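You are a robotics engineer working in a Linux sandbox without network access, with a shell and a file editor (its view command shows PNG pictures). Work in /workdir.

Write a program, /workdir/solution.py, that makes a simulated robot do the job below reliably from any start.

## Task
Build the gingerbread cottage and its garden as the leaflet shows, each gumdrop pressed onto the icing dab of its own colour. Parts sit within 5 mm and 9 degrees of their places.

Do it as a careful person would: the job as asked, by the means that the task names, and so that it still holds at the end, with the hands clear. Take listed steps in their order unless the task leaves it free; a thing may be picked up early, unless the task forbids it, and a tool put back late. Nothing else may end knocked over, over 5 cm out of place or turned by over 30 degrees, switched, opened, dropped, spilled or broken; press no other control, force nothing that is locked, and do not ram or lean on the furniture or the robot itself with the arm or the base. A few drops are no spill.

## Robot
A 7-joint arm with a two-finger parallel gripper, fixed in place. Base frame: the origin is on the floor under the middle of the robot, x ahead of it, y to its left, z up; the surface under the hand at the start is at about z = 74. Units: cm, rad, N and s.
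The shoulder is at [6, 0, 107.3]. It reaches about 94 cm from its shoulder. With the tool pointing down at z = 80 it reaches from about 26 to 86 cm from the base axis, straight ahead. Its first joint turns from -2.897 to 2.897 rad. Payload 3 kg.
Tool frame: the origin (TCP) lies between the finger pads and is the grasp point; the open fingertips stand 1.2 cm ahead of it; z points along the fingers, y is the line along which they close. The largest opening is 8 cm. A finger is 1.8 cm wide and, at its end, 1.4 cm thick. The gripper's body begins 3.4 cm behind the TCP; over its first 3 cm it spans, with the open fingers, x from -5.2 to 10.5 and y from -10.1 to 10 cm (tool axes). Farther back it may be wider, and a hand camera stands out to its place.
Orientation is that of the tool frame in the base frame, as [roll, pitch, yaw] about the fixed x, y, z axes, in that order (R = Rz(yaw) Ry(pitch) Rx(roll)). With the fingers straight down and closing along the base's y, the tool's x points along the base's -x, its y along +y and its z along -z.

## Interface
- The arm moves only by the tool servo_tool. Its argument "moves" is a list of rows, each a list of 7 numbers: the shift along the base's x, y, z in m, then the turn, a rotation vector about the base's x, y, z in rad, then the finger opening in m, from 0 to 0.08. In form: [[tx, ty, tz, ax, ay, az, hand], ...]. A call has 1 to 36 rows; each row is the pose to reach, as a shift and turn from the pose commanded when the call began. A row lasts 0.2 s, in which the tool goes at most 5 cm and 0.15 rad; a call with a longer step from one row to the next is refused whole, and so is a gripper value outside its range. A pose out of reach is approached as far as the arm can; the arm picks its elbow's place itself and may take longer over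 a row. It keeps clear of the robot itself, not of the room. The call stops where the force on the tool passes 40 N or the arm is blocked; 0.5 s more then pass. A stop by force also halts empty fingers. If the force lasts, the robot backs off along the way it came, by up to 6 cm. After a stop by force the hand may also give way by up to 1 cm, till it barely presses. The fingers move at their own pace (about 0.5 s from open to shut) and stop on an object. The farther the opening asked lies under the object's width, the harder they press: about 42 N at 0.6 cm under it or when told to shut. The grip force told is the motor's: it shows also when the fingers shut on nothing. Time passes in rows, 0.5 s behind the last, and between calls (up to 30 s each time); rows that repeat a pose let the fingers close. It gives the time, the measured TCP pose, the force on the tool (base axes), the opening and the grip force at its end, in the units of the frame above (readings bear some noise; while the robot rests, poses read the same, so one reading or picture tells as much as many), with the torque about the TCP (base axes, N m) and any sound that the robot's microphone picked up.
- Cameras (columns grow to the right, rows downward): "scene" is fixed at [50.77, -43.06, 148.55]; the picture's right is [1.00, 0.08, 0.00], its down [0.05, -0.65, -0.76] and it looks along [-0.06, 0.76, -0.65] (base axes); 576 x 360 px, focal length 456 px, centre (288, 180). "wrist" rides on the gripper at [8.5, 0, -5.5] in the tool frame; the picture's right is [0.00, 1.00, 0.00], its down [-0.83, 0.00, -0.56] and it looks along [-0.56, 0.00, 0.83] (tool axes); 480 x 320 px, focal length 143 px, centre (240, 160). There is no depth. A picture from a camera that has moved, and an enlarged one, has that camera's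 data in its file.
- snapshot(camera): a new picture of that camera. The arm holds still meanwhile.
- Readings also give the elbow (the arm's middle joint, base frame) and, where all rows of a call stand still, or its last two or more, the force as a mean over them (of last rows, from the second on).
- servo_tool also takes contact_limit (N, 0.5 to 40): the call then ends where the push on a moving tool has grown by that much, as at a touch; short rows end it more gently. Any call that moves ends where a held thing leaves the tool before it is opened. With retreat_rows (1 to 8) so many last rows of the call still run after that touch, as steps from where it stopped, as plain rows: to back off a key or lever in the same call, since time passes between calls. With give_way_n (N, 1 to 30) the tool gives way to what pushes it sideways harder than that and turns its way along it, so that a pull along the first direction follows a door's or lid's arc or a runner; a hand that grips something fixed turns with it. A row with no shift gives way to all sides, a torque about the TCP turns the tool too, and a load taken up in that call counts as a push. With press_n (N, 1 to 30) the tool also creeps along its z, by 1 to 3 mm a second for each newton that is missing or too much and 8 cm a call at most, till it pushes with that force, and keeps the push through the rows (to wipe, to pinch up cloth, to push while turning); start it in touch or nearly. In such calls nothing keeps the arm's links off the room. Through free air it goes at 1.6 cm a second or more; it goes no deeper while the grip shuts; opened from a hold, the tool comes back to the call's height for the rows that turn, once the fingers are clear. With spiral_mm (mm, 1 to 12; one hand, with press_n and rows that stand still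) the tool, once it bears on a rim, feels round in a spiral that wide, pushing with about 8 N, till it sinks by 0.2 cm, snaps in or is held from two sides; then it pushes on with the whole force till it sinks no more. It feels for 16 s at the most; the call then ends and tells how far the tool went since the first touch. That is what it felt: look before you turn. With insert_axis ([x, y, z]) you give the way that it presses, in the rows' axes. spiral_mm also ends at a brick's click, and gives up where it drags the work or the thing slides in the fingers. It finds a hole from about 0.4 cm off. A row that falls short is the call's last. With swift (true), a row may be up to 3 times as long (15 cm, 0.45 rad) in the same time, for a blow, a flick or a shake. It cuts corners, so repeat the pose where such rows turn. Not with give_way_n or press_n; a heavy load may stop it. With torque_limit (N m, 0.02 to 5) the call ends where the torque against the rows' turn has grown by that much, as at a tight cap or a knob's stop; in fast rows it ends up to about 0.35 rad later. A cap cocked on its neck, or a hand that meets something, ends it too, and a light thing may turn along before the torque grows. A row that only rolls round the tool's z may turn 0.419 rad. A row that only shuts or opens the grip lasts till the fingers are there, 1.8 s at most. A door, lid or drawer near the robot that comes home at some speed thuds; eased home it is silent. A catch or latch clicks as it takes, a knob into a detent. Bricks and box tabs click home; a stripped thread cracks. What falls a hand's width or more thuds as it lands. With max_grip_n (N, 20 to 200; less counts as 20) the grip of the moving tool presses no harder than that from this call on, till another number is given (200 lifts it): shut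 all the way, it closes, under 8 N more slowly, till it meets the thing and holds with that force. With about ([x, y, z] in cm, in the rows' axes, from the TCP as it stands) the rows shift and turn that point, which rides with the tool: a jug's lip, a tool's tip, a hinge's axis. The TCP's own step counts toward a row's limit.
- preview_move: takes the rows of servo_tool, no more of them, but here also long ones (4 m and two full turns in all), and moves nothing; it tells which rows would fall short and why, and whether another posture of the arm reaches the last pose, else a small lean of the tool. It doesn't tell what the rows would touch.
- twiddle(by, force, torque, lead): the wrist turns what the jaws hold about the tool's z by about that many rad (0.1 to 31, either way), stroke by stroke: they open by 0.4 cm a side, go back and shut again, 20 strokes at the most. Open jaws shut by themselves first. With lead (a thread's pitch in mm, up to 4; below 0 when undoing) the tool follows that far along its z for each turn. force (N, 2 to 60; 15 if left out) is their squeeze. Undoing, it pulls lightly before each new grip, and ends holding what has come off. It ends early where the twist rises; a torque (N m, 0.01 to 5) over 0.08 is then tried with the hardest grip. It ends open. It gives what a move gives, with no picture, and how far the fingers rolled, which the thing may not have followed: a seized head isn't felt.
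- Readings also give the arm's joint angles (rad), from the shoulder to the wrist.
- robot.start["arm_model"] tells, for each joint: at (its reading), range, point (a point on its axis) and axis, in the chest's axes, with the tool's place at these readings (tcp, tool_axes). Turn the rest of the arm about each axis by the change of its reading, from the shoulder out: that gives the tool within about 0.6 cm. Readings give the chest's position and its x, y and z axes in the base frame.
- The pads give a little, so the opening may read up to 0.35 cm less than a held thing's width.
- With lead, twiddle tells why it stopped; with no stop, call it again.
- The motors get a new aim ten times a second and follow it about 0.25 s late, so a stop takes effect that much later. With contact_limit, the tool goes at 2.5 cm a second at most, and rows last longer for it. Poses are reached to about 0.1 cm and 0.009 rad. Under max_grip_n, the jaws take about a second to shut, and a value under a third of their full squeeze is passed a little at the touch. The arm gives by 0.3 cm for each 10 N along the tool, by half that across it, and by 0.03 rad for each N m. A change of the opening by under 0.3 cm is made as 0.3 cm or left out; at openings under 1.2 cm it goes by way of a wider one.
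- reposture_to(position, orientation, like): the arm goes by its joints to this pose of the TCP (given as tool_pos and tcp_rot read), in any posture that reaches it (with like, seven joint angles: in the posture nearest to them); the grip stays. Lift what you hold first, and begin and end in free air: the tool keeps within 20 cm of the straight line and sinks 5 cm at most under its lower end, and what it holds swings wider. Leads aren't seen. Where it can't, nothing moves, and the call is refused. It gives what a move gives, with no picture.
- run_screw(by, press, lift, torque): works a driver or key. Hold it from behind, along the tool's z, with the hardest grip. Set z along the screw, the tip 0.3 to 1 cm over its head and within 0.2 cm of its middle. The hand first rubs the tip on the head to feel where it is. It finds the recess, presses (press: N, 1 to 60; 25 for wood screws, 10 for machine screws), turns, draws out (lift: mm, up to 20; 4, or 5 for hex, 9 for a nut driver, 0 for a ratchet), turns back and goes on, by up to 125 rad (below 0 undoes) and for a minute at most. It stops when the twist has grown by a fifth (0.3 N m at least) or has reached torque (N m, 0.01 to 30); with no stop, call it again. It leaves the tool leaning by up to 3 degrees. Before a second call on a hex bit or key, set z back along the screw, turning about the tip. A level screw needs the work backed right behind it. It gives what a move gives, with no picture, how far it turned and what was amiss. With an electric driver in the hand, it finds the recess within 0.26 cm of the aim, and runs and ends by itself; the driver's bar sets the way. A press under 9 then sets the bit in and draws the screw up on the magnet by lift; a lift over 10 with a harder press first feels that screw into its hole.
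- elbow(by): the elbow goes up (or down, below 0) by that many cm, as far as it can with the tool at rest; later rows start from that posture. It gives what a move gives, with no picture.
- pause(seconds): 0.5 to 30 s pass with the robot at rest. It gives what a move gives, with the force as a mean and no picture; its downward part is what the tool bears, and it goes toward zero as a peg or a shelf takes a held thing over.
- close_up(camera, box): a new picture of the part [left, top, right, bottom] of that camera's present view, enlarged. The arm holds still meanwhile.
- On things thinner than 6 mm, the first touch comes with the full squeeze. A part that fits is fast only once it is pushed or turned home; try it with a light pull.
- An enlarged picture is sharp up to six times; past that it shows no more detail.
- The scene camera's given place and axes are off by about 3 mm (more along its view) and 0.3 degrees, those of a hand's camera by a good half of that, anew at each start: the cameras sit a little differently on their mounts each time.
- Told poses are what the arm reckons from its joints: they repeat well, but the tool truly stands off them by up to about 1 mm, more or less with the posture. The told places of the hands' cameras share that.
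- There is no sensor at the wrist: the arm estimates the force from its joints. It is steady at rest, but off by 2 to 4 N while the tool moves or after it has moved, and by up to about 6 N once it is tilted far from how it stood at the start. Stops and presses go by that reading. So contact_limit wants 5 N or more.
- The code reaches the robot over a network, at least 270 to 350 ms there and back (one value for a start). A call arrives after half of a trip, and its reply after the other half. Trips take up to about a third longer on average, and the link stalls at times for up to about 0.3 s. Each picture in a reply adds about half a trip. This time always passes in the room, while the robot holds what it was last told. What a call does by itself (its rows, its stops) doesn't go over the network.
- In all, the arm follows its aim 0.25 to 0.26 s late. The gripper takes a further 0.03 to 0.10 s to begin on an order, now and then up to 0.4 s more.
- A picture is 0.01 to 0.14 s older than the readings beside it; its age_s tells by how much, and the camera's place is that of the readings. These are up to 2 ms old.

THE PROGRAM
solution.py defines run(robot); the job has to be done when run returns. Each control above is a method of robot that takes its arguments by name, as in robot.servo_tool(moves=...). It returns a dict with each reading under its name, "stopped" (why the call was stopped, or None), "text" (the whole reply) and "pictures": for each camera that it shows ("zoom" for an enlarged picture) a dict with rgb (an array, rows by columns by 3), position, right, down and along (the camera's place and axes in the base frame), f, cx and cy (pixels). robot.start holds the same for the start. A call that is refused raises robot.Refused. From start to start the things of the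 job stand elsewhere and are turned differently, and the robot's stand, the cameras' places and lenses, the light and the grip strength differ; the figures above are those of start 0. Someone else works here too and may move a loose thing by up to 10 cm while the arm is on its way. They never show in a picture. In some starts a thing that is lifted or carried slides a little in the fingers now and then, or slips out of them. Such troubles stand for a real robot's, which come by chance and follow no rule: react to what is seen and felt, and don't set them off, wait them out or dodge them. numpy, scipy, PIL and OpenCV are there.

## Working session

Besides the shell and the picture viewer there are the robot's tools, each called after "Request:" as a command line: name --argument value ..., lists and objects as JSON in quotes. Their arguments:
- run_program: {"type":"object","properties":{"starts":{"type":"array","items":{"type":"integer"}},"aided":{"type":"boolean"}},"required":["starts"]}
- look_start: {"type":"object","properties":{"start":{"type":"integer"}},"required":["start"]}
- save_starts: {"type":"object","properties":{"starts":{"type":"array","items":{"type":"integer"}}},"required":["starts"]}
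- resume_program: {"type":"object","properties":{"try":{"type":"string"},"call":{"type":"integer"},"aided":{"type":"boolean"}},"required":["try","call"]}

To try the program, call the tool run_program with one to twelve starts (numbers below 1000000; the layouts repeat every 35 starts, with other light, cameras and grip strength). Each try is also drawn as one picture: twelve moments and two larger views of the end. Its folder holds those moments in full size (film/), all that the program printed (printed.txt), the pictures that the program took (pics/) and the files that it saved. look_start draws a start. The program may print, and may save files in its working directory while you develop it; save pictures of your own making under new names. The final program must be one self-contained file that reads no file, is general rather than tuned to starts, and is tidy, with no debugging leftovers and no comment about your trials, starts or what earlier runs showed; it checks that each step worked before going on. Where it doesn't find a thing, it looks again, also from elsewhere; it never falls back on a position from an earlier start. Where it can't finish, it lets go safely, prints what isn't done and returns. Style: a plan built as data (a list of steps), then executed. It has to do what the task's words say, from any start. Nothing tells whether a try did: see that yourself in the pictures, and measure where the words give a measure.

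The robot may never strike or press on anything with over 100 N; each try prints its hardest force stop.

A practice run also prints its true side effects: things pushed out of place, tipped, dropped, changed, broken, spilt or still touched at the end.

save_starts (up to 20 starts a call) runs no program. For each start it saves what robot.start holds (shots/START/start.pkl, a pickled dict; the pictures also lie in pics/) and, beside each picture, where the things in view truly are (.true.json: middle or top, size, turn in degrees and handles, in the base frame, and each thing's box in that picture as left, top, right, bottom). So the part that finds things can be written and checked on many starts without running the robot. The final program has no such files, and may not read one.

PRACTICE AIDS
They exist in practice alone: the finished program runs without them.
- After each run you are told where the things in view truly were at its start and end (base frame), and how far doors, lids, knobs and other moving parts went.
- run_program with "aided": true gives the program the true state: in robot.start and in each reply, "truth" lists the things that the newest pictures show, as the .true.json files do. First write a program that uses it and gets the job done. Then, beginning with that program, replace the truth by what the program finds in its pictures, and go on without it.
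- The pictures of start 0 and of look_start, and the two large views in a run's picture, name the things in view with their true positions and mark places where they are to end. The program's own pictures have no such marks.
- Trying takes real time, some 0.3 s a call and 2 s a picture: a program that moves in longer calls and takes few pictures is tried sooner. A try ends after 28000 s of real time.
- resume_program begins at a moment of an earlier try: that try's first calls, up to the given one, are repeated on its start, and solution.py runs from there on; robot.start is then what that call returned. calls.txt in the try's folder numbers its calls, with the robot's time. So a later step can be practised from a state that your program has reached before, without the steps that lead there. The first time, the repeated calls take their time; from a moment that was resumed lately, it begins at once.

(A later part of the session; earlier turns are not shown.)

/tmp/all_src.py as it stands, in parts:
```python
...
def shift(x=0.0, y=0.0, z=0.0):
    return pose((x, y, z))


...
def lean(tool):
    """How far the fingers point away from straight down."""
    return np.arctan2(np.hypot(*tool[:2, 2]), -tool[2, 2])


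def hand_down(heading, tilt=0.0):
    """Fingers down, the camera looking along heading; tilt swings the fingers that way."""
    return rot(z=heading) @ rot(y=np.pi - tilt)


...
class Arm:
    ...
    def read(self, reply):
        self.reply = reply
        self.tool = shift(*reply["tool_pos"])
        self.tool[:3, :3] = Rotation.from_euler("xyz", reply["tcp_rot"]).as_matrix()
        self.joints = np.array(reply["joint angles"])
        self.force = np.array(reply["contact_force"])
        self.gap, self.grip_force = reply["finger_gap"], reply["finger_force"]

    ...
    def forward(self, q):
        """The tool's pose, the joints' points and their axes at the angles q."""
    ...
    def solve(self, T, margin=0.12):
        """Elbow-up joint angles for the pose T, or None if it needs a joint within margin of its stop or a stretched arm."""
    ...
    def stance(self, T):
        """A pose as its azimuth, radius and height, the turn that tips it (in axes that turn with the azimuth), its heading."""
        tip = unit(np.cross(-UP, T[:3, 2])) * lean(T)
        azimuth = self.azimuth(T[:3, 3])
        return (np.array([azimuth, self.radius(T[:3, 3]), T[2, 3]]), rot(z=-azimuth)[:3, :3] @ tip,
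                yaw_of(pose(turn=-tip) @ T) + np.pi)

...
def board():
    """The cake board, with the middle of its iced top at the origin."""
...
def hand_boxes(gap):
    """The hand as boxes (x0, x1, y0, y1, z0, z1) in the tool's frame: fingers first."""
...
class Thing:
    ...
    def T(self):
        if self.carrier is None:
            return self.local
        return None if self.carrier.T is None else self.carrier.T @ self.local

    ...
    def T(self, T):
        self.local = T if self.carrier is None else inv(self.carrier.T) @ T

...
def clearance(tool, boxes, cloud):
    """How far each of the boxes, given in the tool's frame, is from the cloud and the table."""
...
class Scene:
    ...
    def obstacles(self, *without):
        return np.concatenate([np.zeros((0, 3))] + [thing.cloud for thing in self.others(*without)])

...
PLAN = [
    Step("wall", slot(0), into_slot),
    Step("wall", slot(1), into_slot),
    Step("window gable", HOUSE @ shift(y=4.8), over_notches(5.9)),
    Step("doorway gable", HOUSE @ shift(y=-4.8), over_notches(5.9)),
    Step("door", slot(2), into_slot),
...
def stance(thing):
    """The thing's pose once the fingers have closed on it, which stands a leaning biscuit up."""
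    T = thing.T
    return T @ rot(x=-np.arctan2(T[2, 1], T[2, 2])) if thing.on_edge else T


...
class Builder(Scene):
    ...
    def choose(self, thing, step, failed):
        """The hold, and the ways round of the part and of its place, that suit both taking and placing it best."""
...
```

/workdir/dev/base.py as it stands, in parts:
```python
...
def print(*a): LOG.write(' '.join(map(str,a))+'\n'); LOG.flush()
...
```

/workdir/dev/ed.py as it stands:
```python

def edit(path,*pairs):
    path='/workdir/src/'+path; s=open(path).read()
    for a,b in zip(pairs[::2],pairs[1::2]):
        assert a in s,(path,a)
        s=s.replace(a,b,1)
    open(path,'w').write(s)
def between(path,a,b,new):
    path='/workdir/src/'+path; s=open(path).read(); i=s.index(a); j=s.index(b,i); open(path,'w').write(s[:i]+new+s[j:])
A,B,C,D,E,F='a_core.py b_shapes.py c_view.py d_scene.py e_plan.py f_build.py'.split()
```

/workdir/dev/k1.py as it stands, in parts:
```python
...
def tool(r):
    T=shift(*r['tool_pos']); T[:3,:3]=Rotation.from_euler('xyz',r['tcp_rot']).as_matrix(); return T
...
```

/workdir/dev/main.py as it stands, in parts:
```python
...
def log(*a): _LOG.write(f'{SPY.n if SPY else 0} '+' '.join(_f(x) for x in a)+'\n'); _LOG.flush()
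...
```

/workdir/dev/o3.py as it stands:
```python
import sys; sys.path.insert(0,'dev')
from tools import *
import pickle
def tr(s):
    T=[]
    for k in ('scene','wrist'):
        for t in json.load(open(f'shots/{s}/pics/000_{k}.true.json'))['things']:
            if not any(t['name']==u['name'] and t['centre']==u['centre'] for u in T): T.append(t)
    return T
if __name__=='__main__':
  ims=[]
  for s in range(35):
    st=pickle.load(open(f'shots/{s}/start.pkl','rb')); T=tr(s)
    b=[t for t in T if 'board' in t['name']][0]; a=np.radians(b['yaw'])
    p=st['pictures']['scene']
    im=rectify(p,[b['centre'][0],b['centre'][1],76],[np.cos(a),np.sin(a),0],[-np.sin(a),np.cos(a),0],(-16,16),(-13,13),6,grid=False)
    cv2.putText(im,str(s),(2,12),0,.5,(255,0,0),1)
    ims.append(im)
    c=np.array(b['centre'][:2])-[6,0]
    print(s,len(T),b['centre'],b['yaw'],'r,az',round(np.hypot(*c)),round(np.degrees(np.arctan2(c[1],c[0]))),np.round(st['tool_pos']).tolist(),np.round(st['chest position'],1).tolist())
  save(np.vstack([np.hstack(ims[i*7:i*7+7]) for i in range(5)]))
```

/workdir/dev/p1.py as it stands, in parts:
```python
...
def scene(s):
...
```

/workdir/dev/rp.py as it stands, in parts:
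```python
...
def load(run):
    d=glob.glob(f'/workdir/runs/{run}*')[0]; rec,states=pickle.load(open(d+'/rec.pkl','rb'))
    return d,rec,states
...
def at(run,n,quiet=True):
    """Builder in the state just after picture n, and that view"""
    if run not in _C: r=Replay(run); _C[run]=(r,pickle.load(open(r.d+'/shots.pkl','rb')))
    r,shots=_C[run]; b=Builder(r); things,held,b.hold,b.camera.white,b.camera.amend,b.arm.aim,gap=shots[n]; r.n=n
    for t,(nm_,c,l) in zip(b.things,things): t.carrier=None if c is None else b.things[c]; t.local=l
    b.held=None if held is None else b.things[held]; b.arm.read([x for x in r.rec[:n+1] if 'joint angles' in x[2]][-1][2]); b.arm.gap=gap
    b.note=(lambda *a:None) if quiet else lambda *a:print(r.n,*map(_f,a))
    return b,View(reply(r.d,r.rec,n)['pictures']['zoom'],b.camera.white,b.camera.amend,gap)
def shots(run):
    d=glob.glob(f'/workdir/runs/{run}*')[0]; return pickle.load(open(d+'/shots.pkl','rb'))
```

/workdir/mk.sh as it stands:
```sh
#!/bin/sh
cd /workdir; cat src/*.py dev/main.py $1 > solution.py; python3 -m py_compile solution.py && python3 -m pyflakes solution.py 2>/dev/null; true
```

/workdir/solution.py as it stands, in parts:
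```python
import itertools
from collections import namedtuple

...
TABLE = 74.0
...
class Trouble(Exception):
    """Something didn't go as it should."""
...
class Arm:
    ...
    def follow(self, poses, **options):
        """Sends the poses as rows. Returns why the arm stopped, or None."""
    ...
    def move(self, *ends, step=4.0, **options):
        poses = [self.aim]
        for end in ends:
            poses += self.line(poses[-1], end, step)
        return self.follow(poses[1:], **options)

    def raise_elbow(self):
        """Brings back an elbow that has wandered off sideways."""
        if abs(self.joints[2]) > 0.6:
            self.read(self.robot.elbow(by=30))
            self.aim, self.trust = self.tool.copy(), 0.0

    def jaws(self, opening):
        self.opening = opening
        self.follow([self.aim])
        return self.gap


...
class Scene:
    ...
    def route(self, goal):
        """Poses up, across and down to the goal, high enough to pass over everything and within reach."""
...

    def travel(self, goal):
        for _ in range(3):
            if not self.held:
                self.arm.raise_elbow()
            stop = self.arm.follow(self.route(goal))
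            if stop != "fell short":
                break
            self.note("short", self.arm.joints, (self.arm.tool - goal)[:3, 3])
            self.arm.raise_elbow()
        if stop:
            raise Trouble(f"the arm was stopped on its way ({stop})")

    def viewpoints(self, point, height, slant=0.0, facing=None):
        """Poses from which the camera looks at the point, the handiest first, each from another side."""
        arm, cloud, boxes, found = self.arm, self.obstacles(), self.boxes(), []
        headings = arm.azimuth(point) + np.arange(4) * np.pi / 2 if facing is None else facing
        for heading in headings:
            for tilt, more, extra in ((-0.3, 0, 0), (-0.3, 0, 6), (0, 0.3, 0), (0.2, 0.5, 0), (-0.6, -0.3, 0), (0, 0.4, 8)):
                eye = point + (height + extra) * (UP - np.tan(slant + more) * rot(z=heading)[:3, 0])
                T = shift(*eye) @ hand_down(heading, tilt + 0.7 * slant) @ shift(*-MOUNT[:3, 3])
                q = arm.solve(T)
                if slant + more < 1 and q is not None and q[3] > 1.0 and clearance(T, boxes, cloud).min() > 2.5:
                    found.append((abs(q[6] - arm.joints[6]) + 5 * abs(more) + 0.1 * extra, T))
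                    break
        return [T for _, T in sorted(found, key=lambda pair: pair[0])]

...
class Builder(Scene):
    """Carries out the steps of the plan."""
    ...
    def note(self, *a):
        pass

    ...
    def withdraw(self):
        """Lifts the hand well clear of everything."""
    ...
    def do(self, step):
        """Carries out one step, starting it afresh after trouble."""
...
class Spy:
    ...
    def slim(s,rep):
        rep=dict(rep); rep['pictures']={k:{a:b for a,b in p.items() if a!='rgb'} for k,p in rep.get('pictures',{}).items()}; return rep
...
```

View /workdir/pics/m.png

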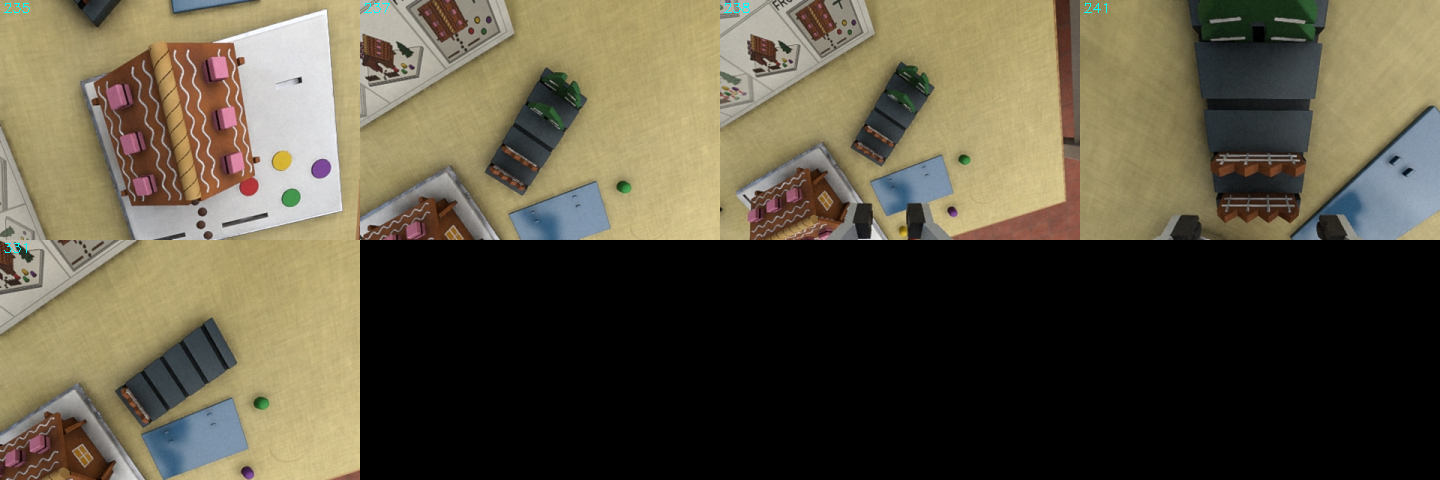

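```bash
cd /workdir/dev; cat > j1.py <<'E'
from rp import *
d,rec,st=load(sys.argv[1])
for n in range(int(sys.argv[2]),int(sys.argv[3])):
    k,kw,r=rec[n]
    if 'joint angles' in r and k!='close_up': print(n,k,len(kw.get('moves',[])),np.round(r['tool_pos'],1),np.round(r['tcp_rot'],2),np.round(r['joint angles'],2),r.get('stopped') or '')
print(rec[0][2]['arm_model']['range'])
E
python3 j1.py 050_start162 262 298; grep -n "choose fence" ../runs/050_start162/log.txt
```

```text
263 servo_tool 1 [75.  16.4 97. ] [ 3.14 -0.3   1.89] [ 0.46  0.66 -0.4   1.42  0.57  1.22  1.15] 
264 servo_tool 1 [75.  16.4 97. ] [ 3.14 -0.3   1.89] [ 0.46  0.66 -0.4   1.42  0.57  1.22  1.15] 
265 servo_tool 30 [69.8 25.  82.2] [-3.14  0.45 -2.47] [ 0.31  0.67  0.11  1.94  0.51  0.12 -0.78] 
267 servo_tool 2 [69.9 24.9 80.6] [-3.14  0.45 -2.46] [ 0.29  0.71  0.13  1.92  0.51  0.09 -0.81] 
268 servo_tool 5 [70.  24.9 78.7] [-3.14  0.45 -2.46] [ 0.27  0.76  0.15  1.9   0.51  0.07 -0.82] 
269 servo_tool 1 [70.  24.9 78.6] [-3.14  0.45 -2.46] [ 0.27  0.76  0.15  1.9   0.51  0.06 -0.82] 
270 servo_tool 1 [70.  24.9 78.7] [-3.14  0.45 -2.46] [ 0.27  0.76  0.15  1.9   0.51  0.06 -0.82] 
271 servo_tool 4 [69.9 24.9 82.2] [-3.14  0.45 -2.46] [ 0.32  0.67  0.09  1.93  0.56  0.13 -0.83] 
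272 servo_tool 12 [49.5 21.7 92.9] [-3.14  0.55 -2.19] [-0.21 -0.    0.76  2.58  1.33  0.21 -1.67] 
274 servo_tool 8 [50.4 21.4 82. ] [-3.14  0.45 -2.2 ] [-0.15  0.44  0.72  2.39  1.57 -0.08 -2.08] 
275 servo_tool 3 [50.4 21.4 81. ] [-3.14  0.45 -2.2 ] [-0.1   0.48  0.67  2.34  1.74 -0.08 -2.26] 
276 servo_tool 7 [50.4 21.3 79.9] [-3.14  0.45 -2.2 ] [-0.02  0.49  0.57  2.3   1.87 -0.05 -2.38] 
277 servo_tool 2 [50.4 21.3 80.4] [-3.14  0.45 -2.2 ] [-0.05  0.48  0.61  2.32  1.82 -0.06 -2.33] 
280 servo_tool 1 [49.5 21.9 81. ] [-3.14  0.55 -2.2 ] [ 0.1   0.4   0.43  2.34  2.14  0.1  -2.61] 
281 servo_tool 2 [49.4 21.8 80.4] [ 3.14  0.55 -2.2 ] [ 0.11  0.42  0.41  2.33  2.16  0.11 -2.63] 
284 servo_tool 12 [49.3 21.8 79.2] [ 3.13  0.42 -2.2 ] [-0.04  0.52  0.62  2.3   1.86 -0.1  -2.36] 
285 servo_tool 1 [49.3 21.8 79.2] [ 3.13  0.42 -2.2 ] [-0.04  0.52  0.62  2.3   1.86 -0.1  -2.36] 
286 servo_tool 4 [49.4 21.8 83.2] [ 3.14  0.41 -2.2 ] [-0.43  0.63  1.04  2.28  1.88 -0.35 -2.49] 
287 elbow 0 [49.3 21.8 83.2] [ 3.14  0.42 -2.2 ] [-0.38  0.59  0.98  2.25  2.02 -0.31 -2.62] 
288 servo_tool 26 [50.9 21.1 86. ] [-3.03  0.26 -1.65] [-0.35  0.68  0.94  1.99  2.45 -0.58 -3.65] 
289 elbow 0 [50.9 21.1 86. ] [-3.03  0.26 -1.65] [-0.35  0.68  0.94  1.99  2.45 -0.58 -3.65] 
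290 elbow 0 [50.9 21.1 86. ] [-3.03  0.26 -1.65] [-0.35  0.68  0.94  1.99  2.45 -0.58 -3.65] 
291 servo_tool 18 [50.8 21.1 86.1] [-3.02  0.26 -1.62] [-0.35  0.67  0.94  2.    2.44 -0.57 -3.66] 
292 elbow 0 [50.8 21.1 86.1] [-3.02  0.26 -1.62] [-0.35  0.67  0.94  2.    2.44 -0.57 -3.66] 
293 elbow 0 [50.8 21.1 86.1] [-3.02  0.26 -1.62] [-0.35  0.67  0.94  2.    2.44 -0.57 -3.66] 
294 servo_tool 18 [50.7 21.  86.1] [-3.01  0.25 -1.61] [-0.36  0.67  0.95  2.    2.42 -0.57 -3.66] 
295 elbow 0 [50.7 21.  86.1] [-3.01  0.25 -1.61] [-0.36  0.67  0.95  2.    2.42 -0.57 -3.66] 
296 servo_tool 2 [50.6 21.  86.9] [-3.    0.25 -1.6 ] [-0.37  0.65  0.97  2.02  2.43 -0.57 -3.66] 
297 elbow 0 [50.6 21.  86.9] [-3.    0.25 -1.6 ] [-0.37  0.65  0.97  2.02  2.43 -0.57 -3.66] 
[[-2.86234, 2.86234], [-1.72788, 1.72788], [-2.86234, 2.86234], [0.10472, 3.03687], [-2.86234, 2.86234], [-0.57596, 3.12414], [-3.64774, 2.07694]]
188:262 choose fence 0.679 [0.88 -0.0 3.92] -0.435 0.9
```

```bash
cd /workdir/dev; ls ../shots | tr '\n' ' '; cat > p8.py <<'E'
from p1 import *
for s in map(int,sys.argv[1:]):
    b=scene(s); o=f'{s}:'
    for step in PLAN:
        th=next(t for t in b.things if t.name==step.part and t.carrier is not b.board); t0=time.time()
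        costs=[]; b.note=lambda *a: costs.append(a[2])
        try: G,turn,goal=b.choose(th,step,[])
        except Trouble as e: o+=f' <{th.name}>'; th.carrier,th.local,th.placed=b.board,step.goal,True; continue
        way=step.way(th.shape,goal)
        for tag,Ts in (('T',[th.T@turn@G]),('P',[b.board.T@P@G for P in (way.entry,way.descent[-1])])):
            qs=[b.arm.solve(T,.04) for T in Ts]; q=min(qs,key=lambda q:q[5]*np.cos(q[4]))
            if q[5]*np.cos(q[4])<.25: o+=f' {th.name[:5]}{tag}[l{lean(G):.2f} c{costs[-1]:.1f} {q[4]:.1f} {q[5]:.2f}]'
        th.carrier,th.local,th.placed=b.board,goal,True
    print(o,flush=True)
E
(python3 p8.py $(seq 0 17) > /tmp/a1.txt 2>&1 &  python3 p8.py $(seq 18 34) > /tmp/a2.txt 2>&1; wait); cat /tmp/a1.txt /tmp/a2.txt
```

```text
0 1 10 11 12 13 14 15 16 17 18 19 2 20 21 22 23 24 25 26 27 28 29 3 30 31 32 33 34 4 5 6 7 8 9 0: wallT[l0.60 c0.9 -0.1 -0.22] wallT[l0.60 c1.3 -0.1 -0.20] doorP[l0.15 c2.1 -0.0 -0.18] roofT[l0.35 c0.2 -0.0 -0.22] fenceT[l0.45 c2.3 0.1 0.11] fenceT[l0.45 c0.9 0.1 0.12] <red gumdrop> yelloP[l0.15 c0.1 0.2 0.22]
1: wallT[l0.60 c1.3 -0.8 0.05] doorP[l0.15 c2.1 -0.1 -0.22] roofT[l0.35 c0.2 -0.2 -0.34] red gT[l0.30 c0.7 -1.0 0.24] red gP[l0.30 c0.7 0.1 -0.19] yelloT[l0.15 c0.0 -0.4 0.14] yelloP[l0.15 c0.0 0.2 0.16] greenP[l0.00 c0.0 0.0 0.25]
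2: wallT[l0.60 c0.9 -0.1 -0.07] wallT[l0.60 c1.3 -0.1 -0.04] doorT[l0.60 c1.5 0.3 0.01] roofP[l0.35 c0.2 0.7 0.09] fenceT[l0.45 c0.7 0.2 0.14] fenceP[l0.45 c0.7 0.8 -0.02]
3: roofP[l0.35 c0.2 0.9 -0.10] fenceP[l0.45 c0.8 0.9 -0.46] yelloT[l0.15 c0.1 0.1 0.21]
4: wallT[l0.60 c0.9 0.1 -0.16] wallT[l0.60 c1.3 0.0 -0.17] doorP[l0.15 c2.1 0.1 -0.15] fenceT[l0.60 c1.3 0.4 0.07] red gT[l0.45 c0.9 -0.1 -0.14] red gP[l0.45 c0.9 0.8 0.16]
5: wallT[l0.60 c0.9 -0.5 0.20] wallP[l0.60 c1.3 -0.3 -0.39] roofT[l0.35 c0.2 -0.2 0.02] yelloT[l0.15 c0.1 -0.2 -0.06]
6: wallT[l0.60 c0.9 -0.3 -0.04] wallP[l0.60 c0.9 -0.1 -0.30] wallT[l0.60 c1.3 -0.3 0.01] wallP[l0.60 c1.3 -0.0 -0.32] doorP[l0.15 c2.1 -0.1 -0.01] red gP[l0.30 c0.7 0.0 0.02]
7: wallP[l0.60 c0.9 -0.3 -0.34] doorP[l0.30 c1.9 -0.4 -0.31] red gP[l0.30 c0.7 -0.1 -0.11] yelloT[l0.15 c0.1 -0.2 -0.13] yelloP[l0.15 c0.1 0.1 0.18]
8: wallT[l0.60 c0.9 -0.2 0.00] wallP[l0.60 c0.9 -0.1 -0.28] wallT[l0.60 c1.3 -0.2 0.04] wallP[l0.60 c1.3 0.0 -0.28] doorP[l0.15 c2.1 -0.0 0.02] roofT[l0.35 c0.2 0.1 -0.20] red gP[l0.30 c0.7 0.1 0.07] yelloT[l0.15 c0.1 -0.1 0.04]
9: roofP[l0.35 c0.2 0.0 0.06] roofT[l0.35 c0.2 -0.0 0.17] forkeP[l0.00 c0.7 0.1 0.10] fenceP[l0.30 c0.6 -0.2 -0.12] red gT[l0.30 c0.7 0.1 0.20] yelloP[l0.30 c0.2 -0.6 0.25]
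10: wallT[l0.60 c0.9 -0.1 -0.32] wallT[l0.60 c1.3 -0.1 -0.30] doorT[l0.60 c1.5 0.6 0.12] roofP[l0.50 c0.3 0.5 0.09] waferT[l0.00 c0.1 0.0 0.18] fenceT[l0.45 c0.7 0.4 0.15] fenceP[l0.45 c0.7 1.2 -0.46] fenceT[l0.30 c0.6 0.3 0.25]
11: wallT[l0.60 c0.9 -0.3 -0.05] wallP[l0.60 c0.9 -0.0 -0.33] wallT[l0.60 c1.3 -0.4 0.02] wallP[l0.60 c1.3 0.1 -0.31] doorP[l0.30 c1.9 0.0 -0.26] roofT[l0.35 c0.2 -0.1 -0.19] fenceT[l0.45 c1.1 0.1 0.22] red gT[l0.30 c0.7 0.0 -0.24] red gP[l0.30 c0.7 0.1 0.05] yelloT[l0.15 c0.1 -0.0 0.02]
12: roofT[l0.35 c0.2 -0.4 0.08]
13: wallP[l0.60 c1.3 -0.2 -0.43] roofT[l0.35 c0.2 0.2 0.19] red gT[l0.30 c0.7 0.8 0.12] yelloT[l0.15 c0.1 -0.4 -0.03]
14: wallT[l0.60 c0.9 -0.4 0.12] wallP[l0.60 c0.9 -0.2 -0.11] wallT[l0.60 c1.3 -0.4 0.19] wallP[l0.60 c1.3 -0.1 -0.17] doorP[l0.30 c1.9 -0.2 -0.08] red gP[l0.30 c0.7 -0.0 0.15]
15: wallT[l0.60 c1.3 -0.4 0.01] roofT[l0.35 c0.2 -0.4 0.11] yelloT[l0.15 c0.1 0.0 0.11]
16: doorT[l0.60 c1.7 0.5 -0.02] roofP[l0.35 c0.2 -0.0 -0.08] fenceT[l0.45 c0.7 0.4 0.04] fenceT[l0.30 c0.6 0.3 0.16] fenceP[l0.30 c0.6 -0.4 -0.26] yelloP[l0.15 c0.0 -0.5 0.15] greenT[l0.00 c0.0 -0.0 0.07] greenP[l0.00 c0.0 -0.0 0.21] purplP[l0.00 c0.0 0.0 0.13]
17: wallP[l0.60 c0.9 -0.1 -0.36] wallT[l0.60 c1.3 -0.6 0.28] wallP[l0.60 c1.3 0.0 -0.38] doorP[l0.30 c1.9 -0.1 -0.30] roofT[l0.35 c0.2 -0.2 -0.13] roofT[l0.35 c0.2 0.0 0.17] red gT[l0.30 c0.7 -0.1 -0.29] red gP[l0.30 c0.7 0.0 -0.03]
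18: wallT[l0.60 c0.9 -0.4 0.16] wallP[l0.60 c0.9 -0.1 -0.20] wallT[l0.60 c1.3 -0.4 0.24] wallP[l0.60 c1.3 -0.0 -0.24] red gT[l0.30 c0.7 -0.3 -0.12] red gP[l0.30 c0.7 0.0 0.10]
19: wallT[l0.60 c1.3 -0.2 -0.17] roofT[l0.35 c0.2 -0.7 -0.15] roofT[l0.35 c0.2 -0.1 0.20] waferT[l0.00 c0.1 -0.0 0.07] fenceT[l0.75 c2.9 -0.2 -0.40] red gT[l0.30 c0.7 1.0 0.21] yelloT[l0.15 c0.2 -0.1 -0.08] greenT[l0.00 c0.0 -0.0 0.10]
20: wallT[l0.60 c1.3 -0.7 0.16] roofP[l0.55 c0.3 -0.2 0.13] waferT[l0.00 c0.1 -0.0 0.03] fenceP[l0.15 c3.2 -0.3 -0.26] yelloT[l0.15 c0.1 -0.2 0.10]
21: wallT[l0.60 c0.9 -0.3 0.02] wallP[l0.60 c0.9 -0.1 -0.28] wallT[l0.60 c1.3 -0.3 0.08] wallP[l0.60 c1.3 -0.0 -0.31] doorP[l0.30 c1.9 -0.1 -0.23] red gP[l0.30 c0.7 0.0 0.04] yelloT[l0.15 c0.1 -0.1 0.01]
22: wallT[l0.60 c1.3 -0.3 -0.09] doorT[l0.60 c1.5 0.3 -0.11] roofP[l0.35 c0.2 0.4 -0.09] fenceP[l0.45 c0.7 0.6 -0.42]
23: wallT[l0.60 c0.9 -0.6 0.21] wallP[l0.60 c0.9 -0.2 -0.31] wallP[l0.60 c1.3 -0.1 -0.36] doorP[l0.30 c1.9 -0.2 -0.27] roofT[l0.35 c0.2 -0.5 0.18] waferT[l0.00 c0.1 -0.0 0.17] fenceT[l0.45 c1.1 -0.0 0.23] red gP[l0.30 c0.7 -0.0 -0.02] yelloT[l0.15 c0.1 -0.3 0.07]
24: wallT[l0.60 c0.9 -0.4 0.11] wallT[l0.60 c1.3 -0.4 0.18] doorT[l0.60 c1.5 0.3 -0.06] roofP[l0.35 c0.2 -0.2 0.06] fenceP[l0.45 c0.7 0.1 -0.42] yelloT[l0.15 c0.1 0.4 0.21]
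25: wallT[l0.60 c0.9 -0.3 -0.00] wallP[l0.60 c0.9 -0.1 -0.21] wallT[l0.60 c1.3 -0.3 0.06] wallP[l0.60 c1.3 -0.0 -0.24] doorP[l0.30 c1.9 -0.1 -0.16] roofT[l0.35 c0.2 -0.2 -0.02] red gT[l0.30 c0.7 0.7 0.05] red gP[l0.30 c0.7 -0.0 0.09]
26: wallT[l0.60 c0.9 -0.1 -0.38] wallT[l0.60 c1.3 -0.1 -0.36] doorT[l0.60 c1.5 0.4 -0.10] roofP[l0.35 c0.2 -0.1 -0.16] waferT[l0.00 c0.1 0.0 0.23] fenceT[l0.30 c0.9 0.2 0.18] fenceP[l0.30 c0.9 0.5 -0.33] fenceT[l0.30 c0.6 0.2 0.15]
27: wallT[l0.45 c0.9 -0.6 0.18] roofT[l0.35 c0.2 -0.5 -0.33] roofP[l0.35 c0.2 0.1 0.02] forkeP[l0.00 c0.7 0.1 0.07] <fence> <fence> yelloT[l0.15 c0.1 -0.1 -0.13] yelloP[l0.15 c0.1 -0.3 0.22] purplP[l0.00 c0.0 0.0 0.23]
28: wallT[l0.60 c0.9 0.1 0.09] wallT[l0.60 c1.3 0.0 0.08] roofT[l0.35 c0.2 -0.2 0.03] roofP[l0.35 c0.2 0.2 0.19] <forked tree> fenceP[l0.30 c0.6 0.0 -0.08]
29: wallT[l0.45 c0.9 -0.0 0.11] wallT[l0.60 c1.3 -0.1 -0.11] doorP[l0.30 c1.9 -0.2 -0.42] roofT[l0.35 c0.2 -0.3 -0.15] roofT[l0.35 c0.2 0.1 -0.05] fenceT[l0.30 c0.6 0.1 0.23] red gT[l0.30 c0.7 -0.1 -0.42] red gP[l0.30 c0.7 0.0 -0.17] yelloT[l0.15 c0.1 -0.1 0.19] yelloP[l0.15 c0.1 0.2 0.16] <green gumdrop>
30: wallT[l0.60 c1.3 -0.1 -0.27] doorP[l0.30 c1.9 0.0 -0.39] roofT[l0.35 c0.2 -0.4 -0.35] roofT[l0.35 c0.2 0.3 -0.11] waferT[l0.00 c0.1 0.0 0.08] fenceT[l0.45 c1.1 0.0 0.08] red gP[l0.30 c0.7 0.1 -0.08] yelloT[l0.15 c0.1 0.1 0.14]
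31: wallT[l0.60 c0.9 -0.2 -0.01] wallT[l0.60 c1.3 -0.2 0.03] roofT[l0.35 c0.2 -0.5 0.15] roofP[l0.35 c0.2 -0.1 0.17] forkeP[l0.30 c0.3 -0.2 -0.29] fenceT[l0.45 c1.0 0.2 0.12] fenceP[l0.45 c1.0 -0.3 -0.13] red gT[l0.30 c0.7 -0.1 -0.08] yelloT[l0.15 c0.1 0.3 0.05]
32: wallT[l0.60 c0.9 -0.3 0.17] wallP[l0.60 c0.9 -0.2 -0.17] wallT[l0.60 c1.3 -0.3 0.24] wallP[l0.60 c1.3 -0.1 -0.24] roofT[l0.35 c0.2 -0.3 0.16] red gP[l0.30 c0.7 -0.1 0.08] yelloP[l0.45 c0.7 0.5 0.16]
33: wallT[l0.60 c0.9 -0.6 0.24] doorP[l0.30 c1.9 -0.5 -0.29] forkeT[l0.30 c0.3 0.2 0.21] fenceP[l0.30 c0.6 0.7 0.28] red gP[l0.30 c0.7 -0.2 -0.13] yelloT[l0.15 c0.1 0.6 0.01] yelloP[l0.15 c0.1 0.1 0.13] greenT[l0.00 c0.0 0.0 0.21]
34: roofT[l0.35 c0.2 0.2 -0.22] roofP[l0.35 c0.2 0.1 -0.03] forkeP[l0.00 c0.7 0.2 0.03] fenceT[l0.45 c0.7 0.3 0.13] fenceP[l0.30 c0.6 -0.2 -0.24] yelloT[l0.15 c0.1 0.3 0.23] yelloP[l0.15 c0.1 -0.4 0.17] greenP[l0.00 c0.0 -0.0 0.24] purplP[l0.00 c0.0 0.0 0.17]
```

```bash
cd /workdir/dev; cat > j2.py <<'E'
from rp import *
run='050_start162'
d,rec,st=load(run)
b,v=at(run,282 if 282 in shots(run) else max(k for k in shots(run) if k<=284))
th=b.held; th.carrier,th.local=b.board,PLAN[10].goal; b.held=None
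for n in (286,288,297):
    b.arm.read(rec[n][2]); arm=b.arm; cloud=b.obstacles(); boxes=hand_boxes(1.5)
    print(n,'now',clearance(arm.tool,boxes,cloud).min())
    for rise in (0,5,10,20):
      for keep in (1,0):
        T=shift(z=rise)@arm.tool
        if not keep: T=shift(*T[:3,3])@hand_down(arm.stance(T)[2])
        q=arm.solve(T)
        if q is None: print(rise,keep,None); continue
        P=[arm.forward(arm.joints+(q-arm.joints)*s)[0] for s in np.linspace(0,1,21)]
        print(rise,keep,q,'clear',np.round(min(clearance(p,boxes,cloud).min() for p in P),1),'dev',np.round(max(np.linalg.norm((p-arm.tool)[:2,3]) for p in P),1),'sink',np.round(min(p[2,3] for p in P)-arm.tool[2,3],1))
E
python3 j2.py
cat > j3.py <<'E'
from rp import *
import collections
for d in sorted(glob.glob('/workdir/runs/0[45][0259]_*')):
    try: rec,st=pickle.load(open(d+'/rec.pkl','rb'))
    except: continue
    if len(rec)<100: continue
    Q=np.array([r['joint angles'] for k,kw,r in rec if 'joint angles' in r])
    print(d[-12:],len(rec),'max|q3| %.2f max|q5| %.2f min q6 %.2f q7 %.2f..%.2f'%(abs(Q[:,2]).max(),abs(Q[:,4]).max(),Q[:,5].min(),Q[:,6].min(),Q[:,6].max()),'elbow',sum(k=='elbow' for k,_,_ in rec),'short',open(d+'/log.txt').read().count(' short '))
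E
python3 j3.py
```

```text
286 now 2.686660384717653
0 1 [-0.248  0.384  0.799  2.559  0.911 -0.109 -1.403] clear 2.2 dev 1.8 sink -0.2
0 0 [ 0.466  0.271 -0.     2.449 -0.002  0.421 -0.473] clear 0.1 dev 5.4 sink -1.3
5 1 [ 0.215  0.13   0.344  2.571  1.044  0.128 -1.41 ] clear 2.1 dev 1.7 sink -0.5
5 0 [ 0.466  0.143 -0.     2.452 -0.001  0.547 -0.473] clear 1.0 dev 6.2 sink -0.4
10 1 [ 0.43  -0.028  0.09   2.616  0.78   0.239 -1.153] clear 2.1 dev 3.1 sink -0.4
10 0 [ 0.465  0.029 -0.     2.434 -0.001  0.678 -0.473] clear 1.5 dev 7.2 sink -0.1
20 1 [ 0.432 -0.268  0.017  2.589  0.425  0.489 -0.833] clear 2.4 dev 5.9 sink -0.0
20 0 [ 0.465 -0.141  0.     2.338 -0.001  0.944 -0.474] clear 2.1 dev 9.9 sink -0.0
288 now 3.0
0 1 [ 0.244  0.204  0.224  2.524  0.566  0.222 -1.56 ] clear 3.0 dev 7.7 sink -1.5
0 0 [ 0.439  0.222 -0.     2.416 -0.001  0.503 -1.037] clear 3.0 dev 10.8 sink -1.4
5 1 [ 0.341  0.063  0.107  2.536  0.48   0.351 -1.466] clear 3.0 dev 8.8 sink -0.9
5 0 [ 0.439  0.105  0.     2.407 -0.001  0.629 -1.037] clear 3.0 dev 11.7 sink -0.8
10 1 [ 0.364 -0.058  0.063  2.524  0.385  0.48  -1.375] clear 3.0 dev 10.0 sink -0.4
10 0 [ 0.439  0.004  0.     2.379 -0.001  0.758 -1.037] clear 3.0 dev 12.7 sink -0.4
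20 1 [ 0.361 -0.237  0.038  2.43   0.275  0.747 -1.262] clear 3.0 dev 12.7 sink -0.0
20 0 [ 0.439 -0.141  0.     2.262 -0.001  1.02  -1.037] clear 3.0 dev 15.3 sink -0.0
297 now 3.0
0 1 [ 0.273  0.169  0.204  2.549  0.568  0.209 -1.594] clear 3.0 dev 7.4 sink -1.4
0 0 [ 0.441  0.192 -0.     2.428 -0.001  0.522 -1.079] clear 3.0 dev 10.7 sink -1.2
5 1 [ 0.364  0.028  0.088  2.559  0.459  0.339 -1.485] clear 3.0 dev 8.6 sink -0.8
5 0 [ 0.441  0.076  0.     2.415 -0.001  0.649 -1.079] clear 3.0 dev 11.6 sink -0.6
10 1 [ 0.381 -0.093  0.05   2.545  0.359  0.471 -1.392] clear 3.0 dev 9.8 sink -0.3
10 0 [ 0.441 -0.022  0.     2.383 -0.001  0.78  -1.079] clear 3.0 dev 12.7 sink -0.3
20 1 [ 0.371 -0.268  0.032  2.442  0.254  0.743 -1.285] clear 3.0 dev 12.5 sink 0.0
20 0 [ 0.441 -0.161  0.     2.259 -0.     1.043 -1.079] clear 3.0 dev 15.3 sink 0.0
040_start111 202 max|q3| 0.77 max|q5| 0.78 min q6 -0.25 q7 -3.09..1.26 elbow 1 short 0
040_start114 473 max|q3| 0.62 max|q5| 0.67 min q6 0.35 q7 -3.21..0.87 elbow 0 short 0
042_start115 420 max|q3| 1.03 max|q5| 2.08 min q6 0.09 q7 -3.32..1.85 elbow 8 short 0
042_start116 419 max|q3| 0.80 max|q5| 0.99 min q6 -0.28 q7 -3.49..1.71 elbow 4 short 0
042_start117 226 max|q3| 0.70 max|q5| 0.64 min q6 0.40 q7 -3.09..1.64 elbow 1 short 0
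042_start118 447 max|q3| 0.89 max|q5| 0.95 min q6 -0.31 q7 -3.35..1.71 elbow 7 short 0
042_start119 155 max|q3| 0.95 max|q5| 0.62 min q6 0.60 q7 -2.99..1.54 elbow 1 short 0
042_start120 405 max|q3| 1.22 max|q5| 0.77 min q6 -0.08 q7 -3.29..1.76 elbow 2 short 0
042_start121 377 max|q3| 0.93 max|q5| 1.26 min q6 -0.09 q7 -3.56..1.41 elbow 6 short 0
042_start122 451 max|q3| 0.76 max|q5| 0.88 min q6 -0.36 q7 -3.21..1.58 elbow 3 short 0
045_start123 164 max|q3| 0.64 max|q5| 0.61 min q6 0.62 q7 -3.09..1.51 elbow 2 short 0
045_start125 419 max|q3| 0.76 max|q5| 1.80 min q6 -0.16 q7 -3.40..1.72 elbow 3 short 0
045_start126 422 max|q3| 1.19 max|q5| 0.87 min q6 -0.23 q7 -3.50..1.71 elbow 4 short 0
045_start127 329 max|q3| 0.70 max|q5| 0.82 min q6 -0.08 q7 -3.48..1.78 elbow 2 short 0
045_start154 422 max|q3| 0.91 max|q5| 0.94 min q6 -0.03 q7 -3.30..1.58 elbow 3 short 0
045_start156 448 max|q3| 2.85 max|q5| 1.37 min q6 -0.31 q7 -3.13..2.07 elbow 15 short 0
049_start115 259 max|q3| 0.93 max|q5| 0.42 min q6 0.50 q7 -0.24..0.17 elbow 0 short 0
049_start119 331 max|q3| 0.51 max|q5| 0.39 min q6 0.87 q7 0.55..0.80 elbow 0 short 0
050_start133 349 max|q3| 1.01 max|q5| 1.01 min q6 -0.23 q7 -3.28..1.81 elbow 3 short 0
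050_start134 422 max|q3| 0.81 max|q5| 2.39 min q6 -0.15 q7 -3.26..1.71 elbow 5 short 0
050_start136 428 max|q3| 0.83 max|q5| 0.90 min q6 -0.31 q7 -3.48..1.86 elbow 4 short 0
050_start140 160 max|q3| 0.88 max|q5| 1.18 min q6 -0.34 q7 -3.18..1.03 elbow 5 short 0
050_start159 321 max|q3| 1.13 max|q5| 0.81 min q6 -0.21 q7 -3.63..1.74 elbow 3 short 0
050_start160 452 max|q3| 2.85 max|q5| 1.97 min q6 -0.03 q7 -3.44..2.08 elbow 29 short 0
050_start162 356 max|q3| 1.45 max|q5| 2.45 min q6 -0.58 q7 -3.66..1.37 elbow 47 short 21
050_start167 436 max|q3| 1.40 max|q5| 1.14 min q6 -0.15 q7 -3.36..1.96 elbow 3 short 0
052_start119 292 max|q3| 0.95 max|q5| 0.76 min q6 0.13 q7 -3.25..0.80 elbow 1 short 0
052_start159 152 max|q3| 0.72 max|q5| 0.76 min q6 -0.21 q7 -3.01..1.31 elbow 1 short 0
055_start119 146 max|q3| 0.94 max|q5| 1.13 min q6 -0.18 q7 -3.48..0.80 elbow 1 short 0
```

```bash
cd /workdir/dev; cat res.sh; echo; cat hook.py | head -40; cat x_rack.py | head -40
```

```text
for r in runs/$1*; do grep RES $r/log.txt | grep -v BLOCK| sed -E 's/>[^>! ]*>[^>! ]* \|//g; s/0\.([0-9])/.\1/g; s/RES//' ; echo; done


# ---- dev hook
import pickle, builtins, time as _time
_LOG=open('log.txt','w')
def log(*a): _LOG.write(' '.join(str(np.round(x,3).tolist()) if isinstance(x,(np.ndarray,np.floating,float)) else str(x) for x in a)+'\n'); _LOG.flush()
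class Spy:
    def __init__(s,r): s._r=r; s.start=r.start; s.Refused=r.Refused; s.n=0; s.truth={}; s.note(r.start)
    def note(s,rep):
        s.last=rep
        if 'truth' in rep: s.now=rep['truth']
    def __getattr__(s,k):
        f=getattr(s._r,k)
        def g(**kw):
            rep=f(**kw); s.n+=1; s.note(rep); return rep
        return g

def _run(robot):
    b=Builder(robot); b.survey(); arm=b.arm
    rack=next(t for t in b.things if t.name=='small rack'); b.locate(rack)
    tool=[rack.T@shift(0,7.2,2.2)@hand_down(h) for h in (np.pi/2,-np.pi/2)]
    tool=next(T for T in tool if arm.solve(T) is not None)
    arm.jaws(8.0); b.travel(shift(z=5)@tool); v=b.camera.shoot(rack.cloud); T0=rack.T; b.refit(rack,[v],.4); tool=rack.T@inv(T0)@tool
    print(arm.move(shift(z=3)@tool,tool,step=.6,contact_limit=8)); print(arm.jaws(7.2),arm.grip_force); p0=arm.tool[:3,3].copy()
    u=-unit(np.r_[tool[:2,3]-arm.shoulder[:2],0])
    for k in range(1,5):
        print(arm.move(shift(*u*.3*k)@tool,step=.1,contact_limit=15),np.round(arm.tool[:3,3]-p0,2),arm.force)
    arm.jaws(8.0); arm.move(shift(z=6)@arm.aim); T0=rack.T; b.locate(rack); print(np.round((rack.T-T0)[:3,3],2))
```

```bash
cd /workdir/dev; cat > mkres.py <<'E'
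"""mkres.py RUN N [STEPS]: solution.py that resumes the plan at the step that began at call N"""
import sys,pickle,base64,glob,os
d=glob.glob(f'/workdir/runs/{sys.argv[1]}*')[0]; n=int(sys.argv[2]); steps=int(sys.argv[3]) if len(sys.argv)>3 else 99
rec,states=pickle.load(open(d+'/rec.pkl','rb'))
assert n in states,sorted(states)
last=[x for x in rec[:n+1] if x[0]!='close_up' and 'joint angles' in x[2]][-1][2]
last={k:v for k,v in last.items() if k not in('truth','pictures')}
start={k:v for k,v in rec[0][2].items() if k!='truth'}
blob=base64.b64encode(pickle.dumps((start,last,states[n]))).decode()
open('/tmp/x_resume.py','w').write(f'''
def _run(robot):
    import base64
    start,last,state=pickle.loads(base64.b64decode("{blob}"))
    start['pictures']['wrist']['rgb']=np.zeros((320,480,3),np.uint8)
    robot.start=start; robot.rec[0]=('start',{{}},robot.slim(start))
    b=Builder(robot)
    idx,things,b.camera.white,b.camera.amend,aim,b.arm.opening=state
    for t,(nm_,c,l) in zip(b.things,things):
        t.carrier=None if c is None else b.things[c]; t.local=l; t.placed=t.carrier is b.board
    b.arm.read(last); b.arm.aim=aim
    try:
        for step in PLAN[idx:idx+{steps}]: b.do(step)
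    except Trouble as t: print('Stopped',t)
    b.withdraw()
''')
os.system('/workdir/mk.sh /tmp/x_resume.py')
print(open(d+'/calls.txt').read().split('\n')[n-2:n+2])
E
python3 - <<'E'
import sys; sys.path.insert(0,'/workdir/dev')
from ed import *
between(A,'    def raise_elbow(self):','    def jaws(self','''    def twisted(self):
        """Whether the elbow has wandered off sideways or the wrist has flipped over."""
        return abs(self.joints[2]) > 0.6 or abs(self.joints[4]) > 1.3

    def reposture(self, T, joints):
        angles = Rotation.from_matrix(T[:3, :3]).as_euler("xyz")
        self.read(self.robot.reposture_to(position=T[:3, 3].tolist(), orientation=angles.tolist(), like=joints.tolist()))
        self.aim, self.trust = self.tool.copy(), 0.0

''')
between(D,'    def travel(self, goal):','    def viewpoints(','''    def untwist(self):
        """Goes by the joints to a plain posture higher up, if one of the ways there keeps clear of everything."""
        arm, cloud, boxes, options = self.arm, self.obstacles(), self.boxes(), []
        upright = shift(*arm.aim[:3, 3]) @ hand_down(arm.stance(arm.aim)[2])
        for height, T in itertools.product((25, 32, 39), (arm.aim, upright)):
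            T = shift(z=max(0, TABLE + height - T[2, 3])) @ T
            joints = arm.solve(T)
            if joints is not None and abs(joints[2]) < 0.4 and abs(joints[4]) < 1.0:
                way = [arm.forward(arm.joints + share * (joints - arm.joints))[0] for share in np.linspace(0, 1, 25)]
                options.append((min(clearance(tool, boxes, cloud).min() for tool in way), T, joints))
        room, T, joints = max(options, key=lambda option: option[0], default=(0, None, None))
        self.note("untwist", room, arm.joints, joints)
        if room > 1.5:
            with contextlib.suppress(arm.robot.Refused):
                arm.reposture(T, joints)

    def travel(self, goal):
        arm, stop = self.arm, None
        for _ in range(3):
            if stop or (arm.twisted() and not self.held):
                arm.move(shift(z=np.clip(TABLE + 20 - arm.aim[2, 3], 0, 6)) @ arm.aim, step=2.0)
                self.untwist()
            stop = arm.follow(self.route(goal))
            if stop != "fell short":
                break
            self.note("short", arm.joints, (arm.tool - goal)[:3, 3])
        if stop:
            raise Trouble(f"the arm was stopped on its way ({stop})")

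''')
edit(A,'import itertools\n','import contextlib\nimport itertools\n')
E
python3 mkres.py 050_start162 260 2
```

```text
['259 516.4 s servo_tool', '260 516.7 s close_up', '261 522.6 s servo_tool', '262 522.9 s close_up']
```

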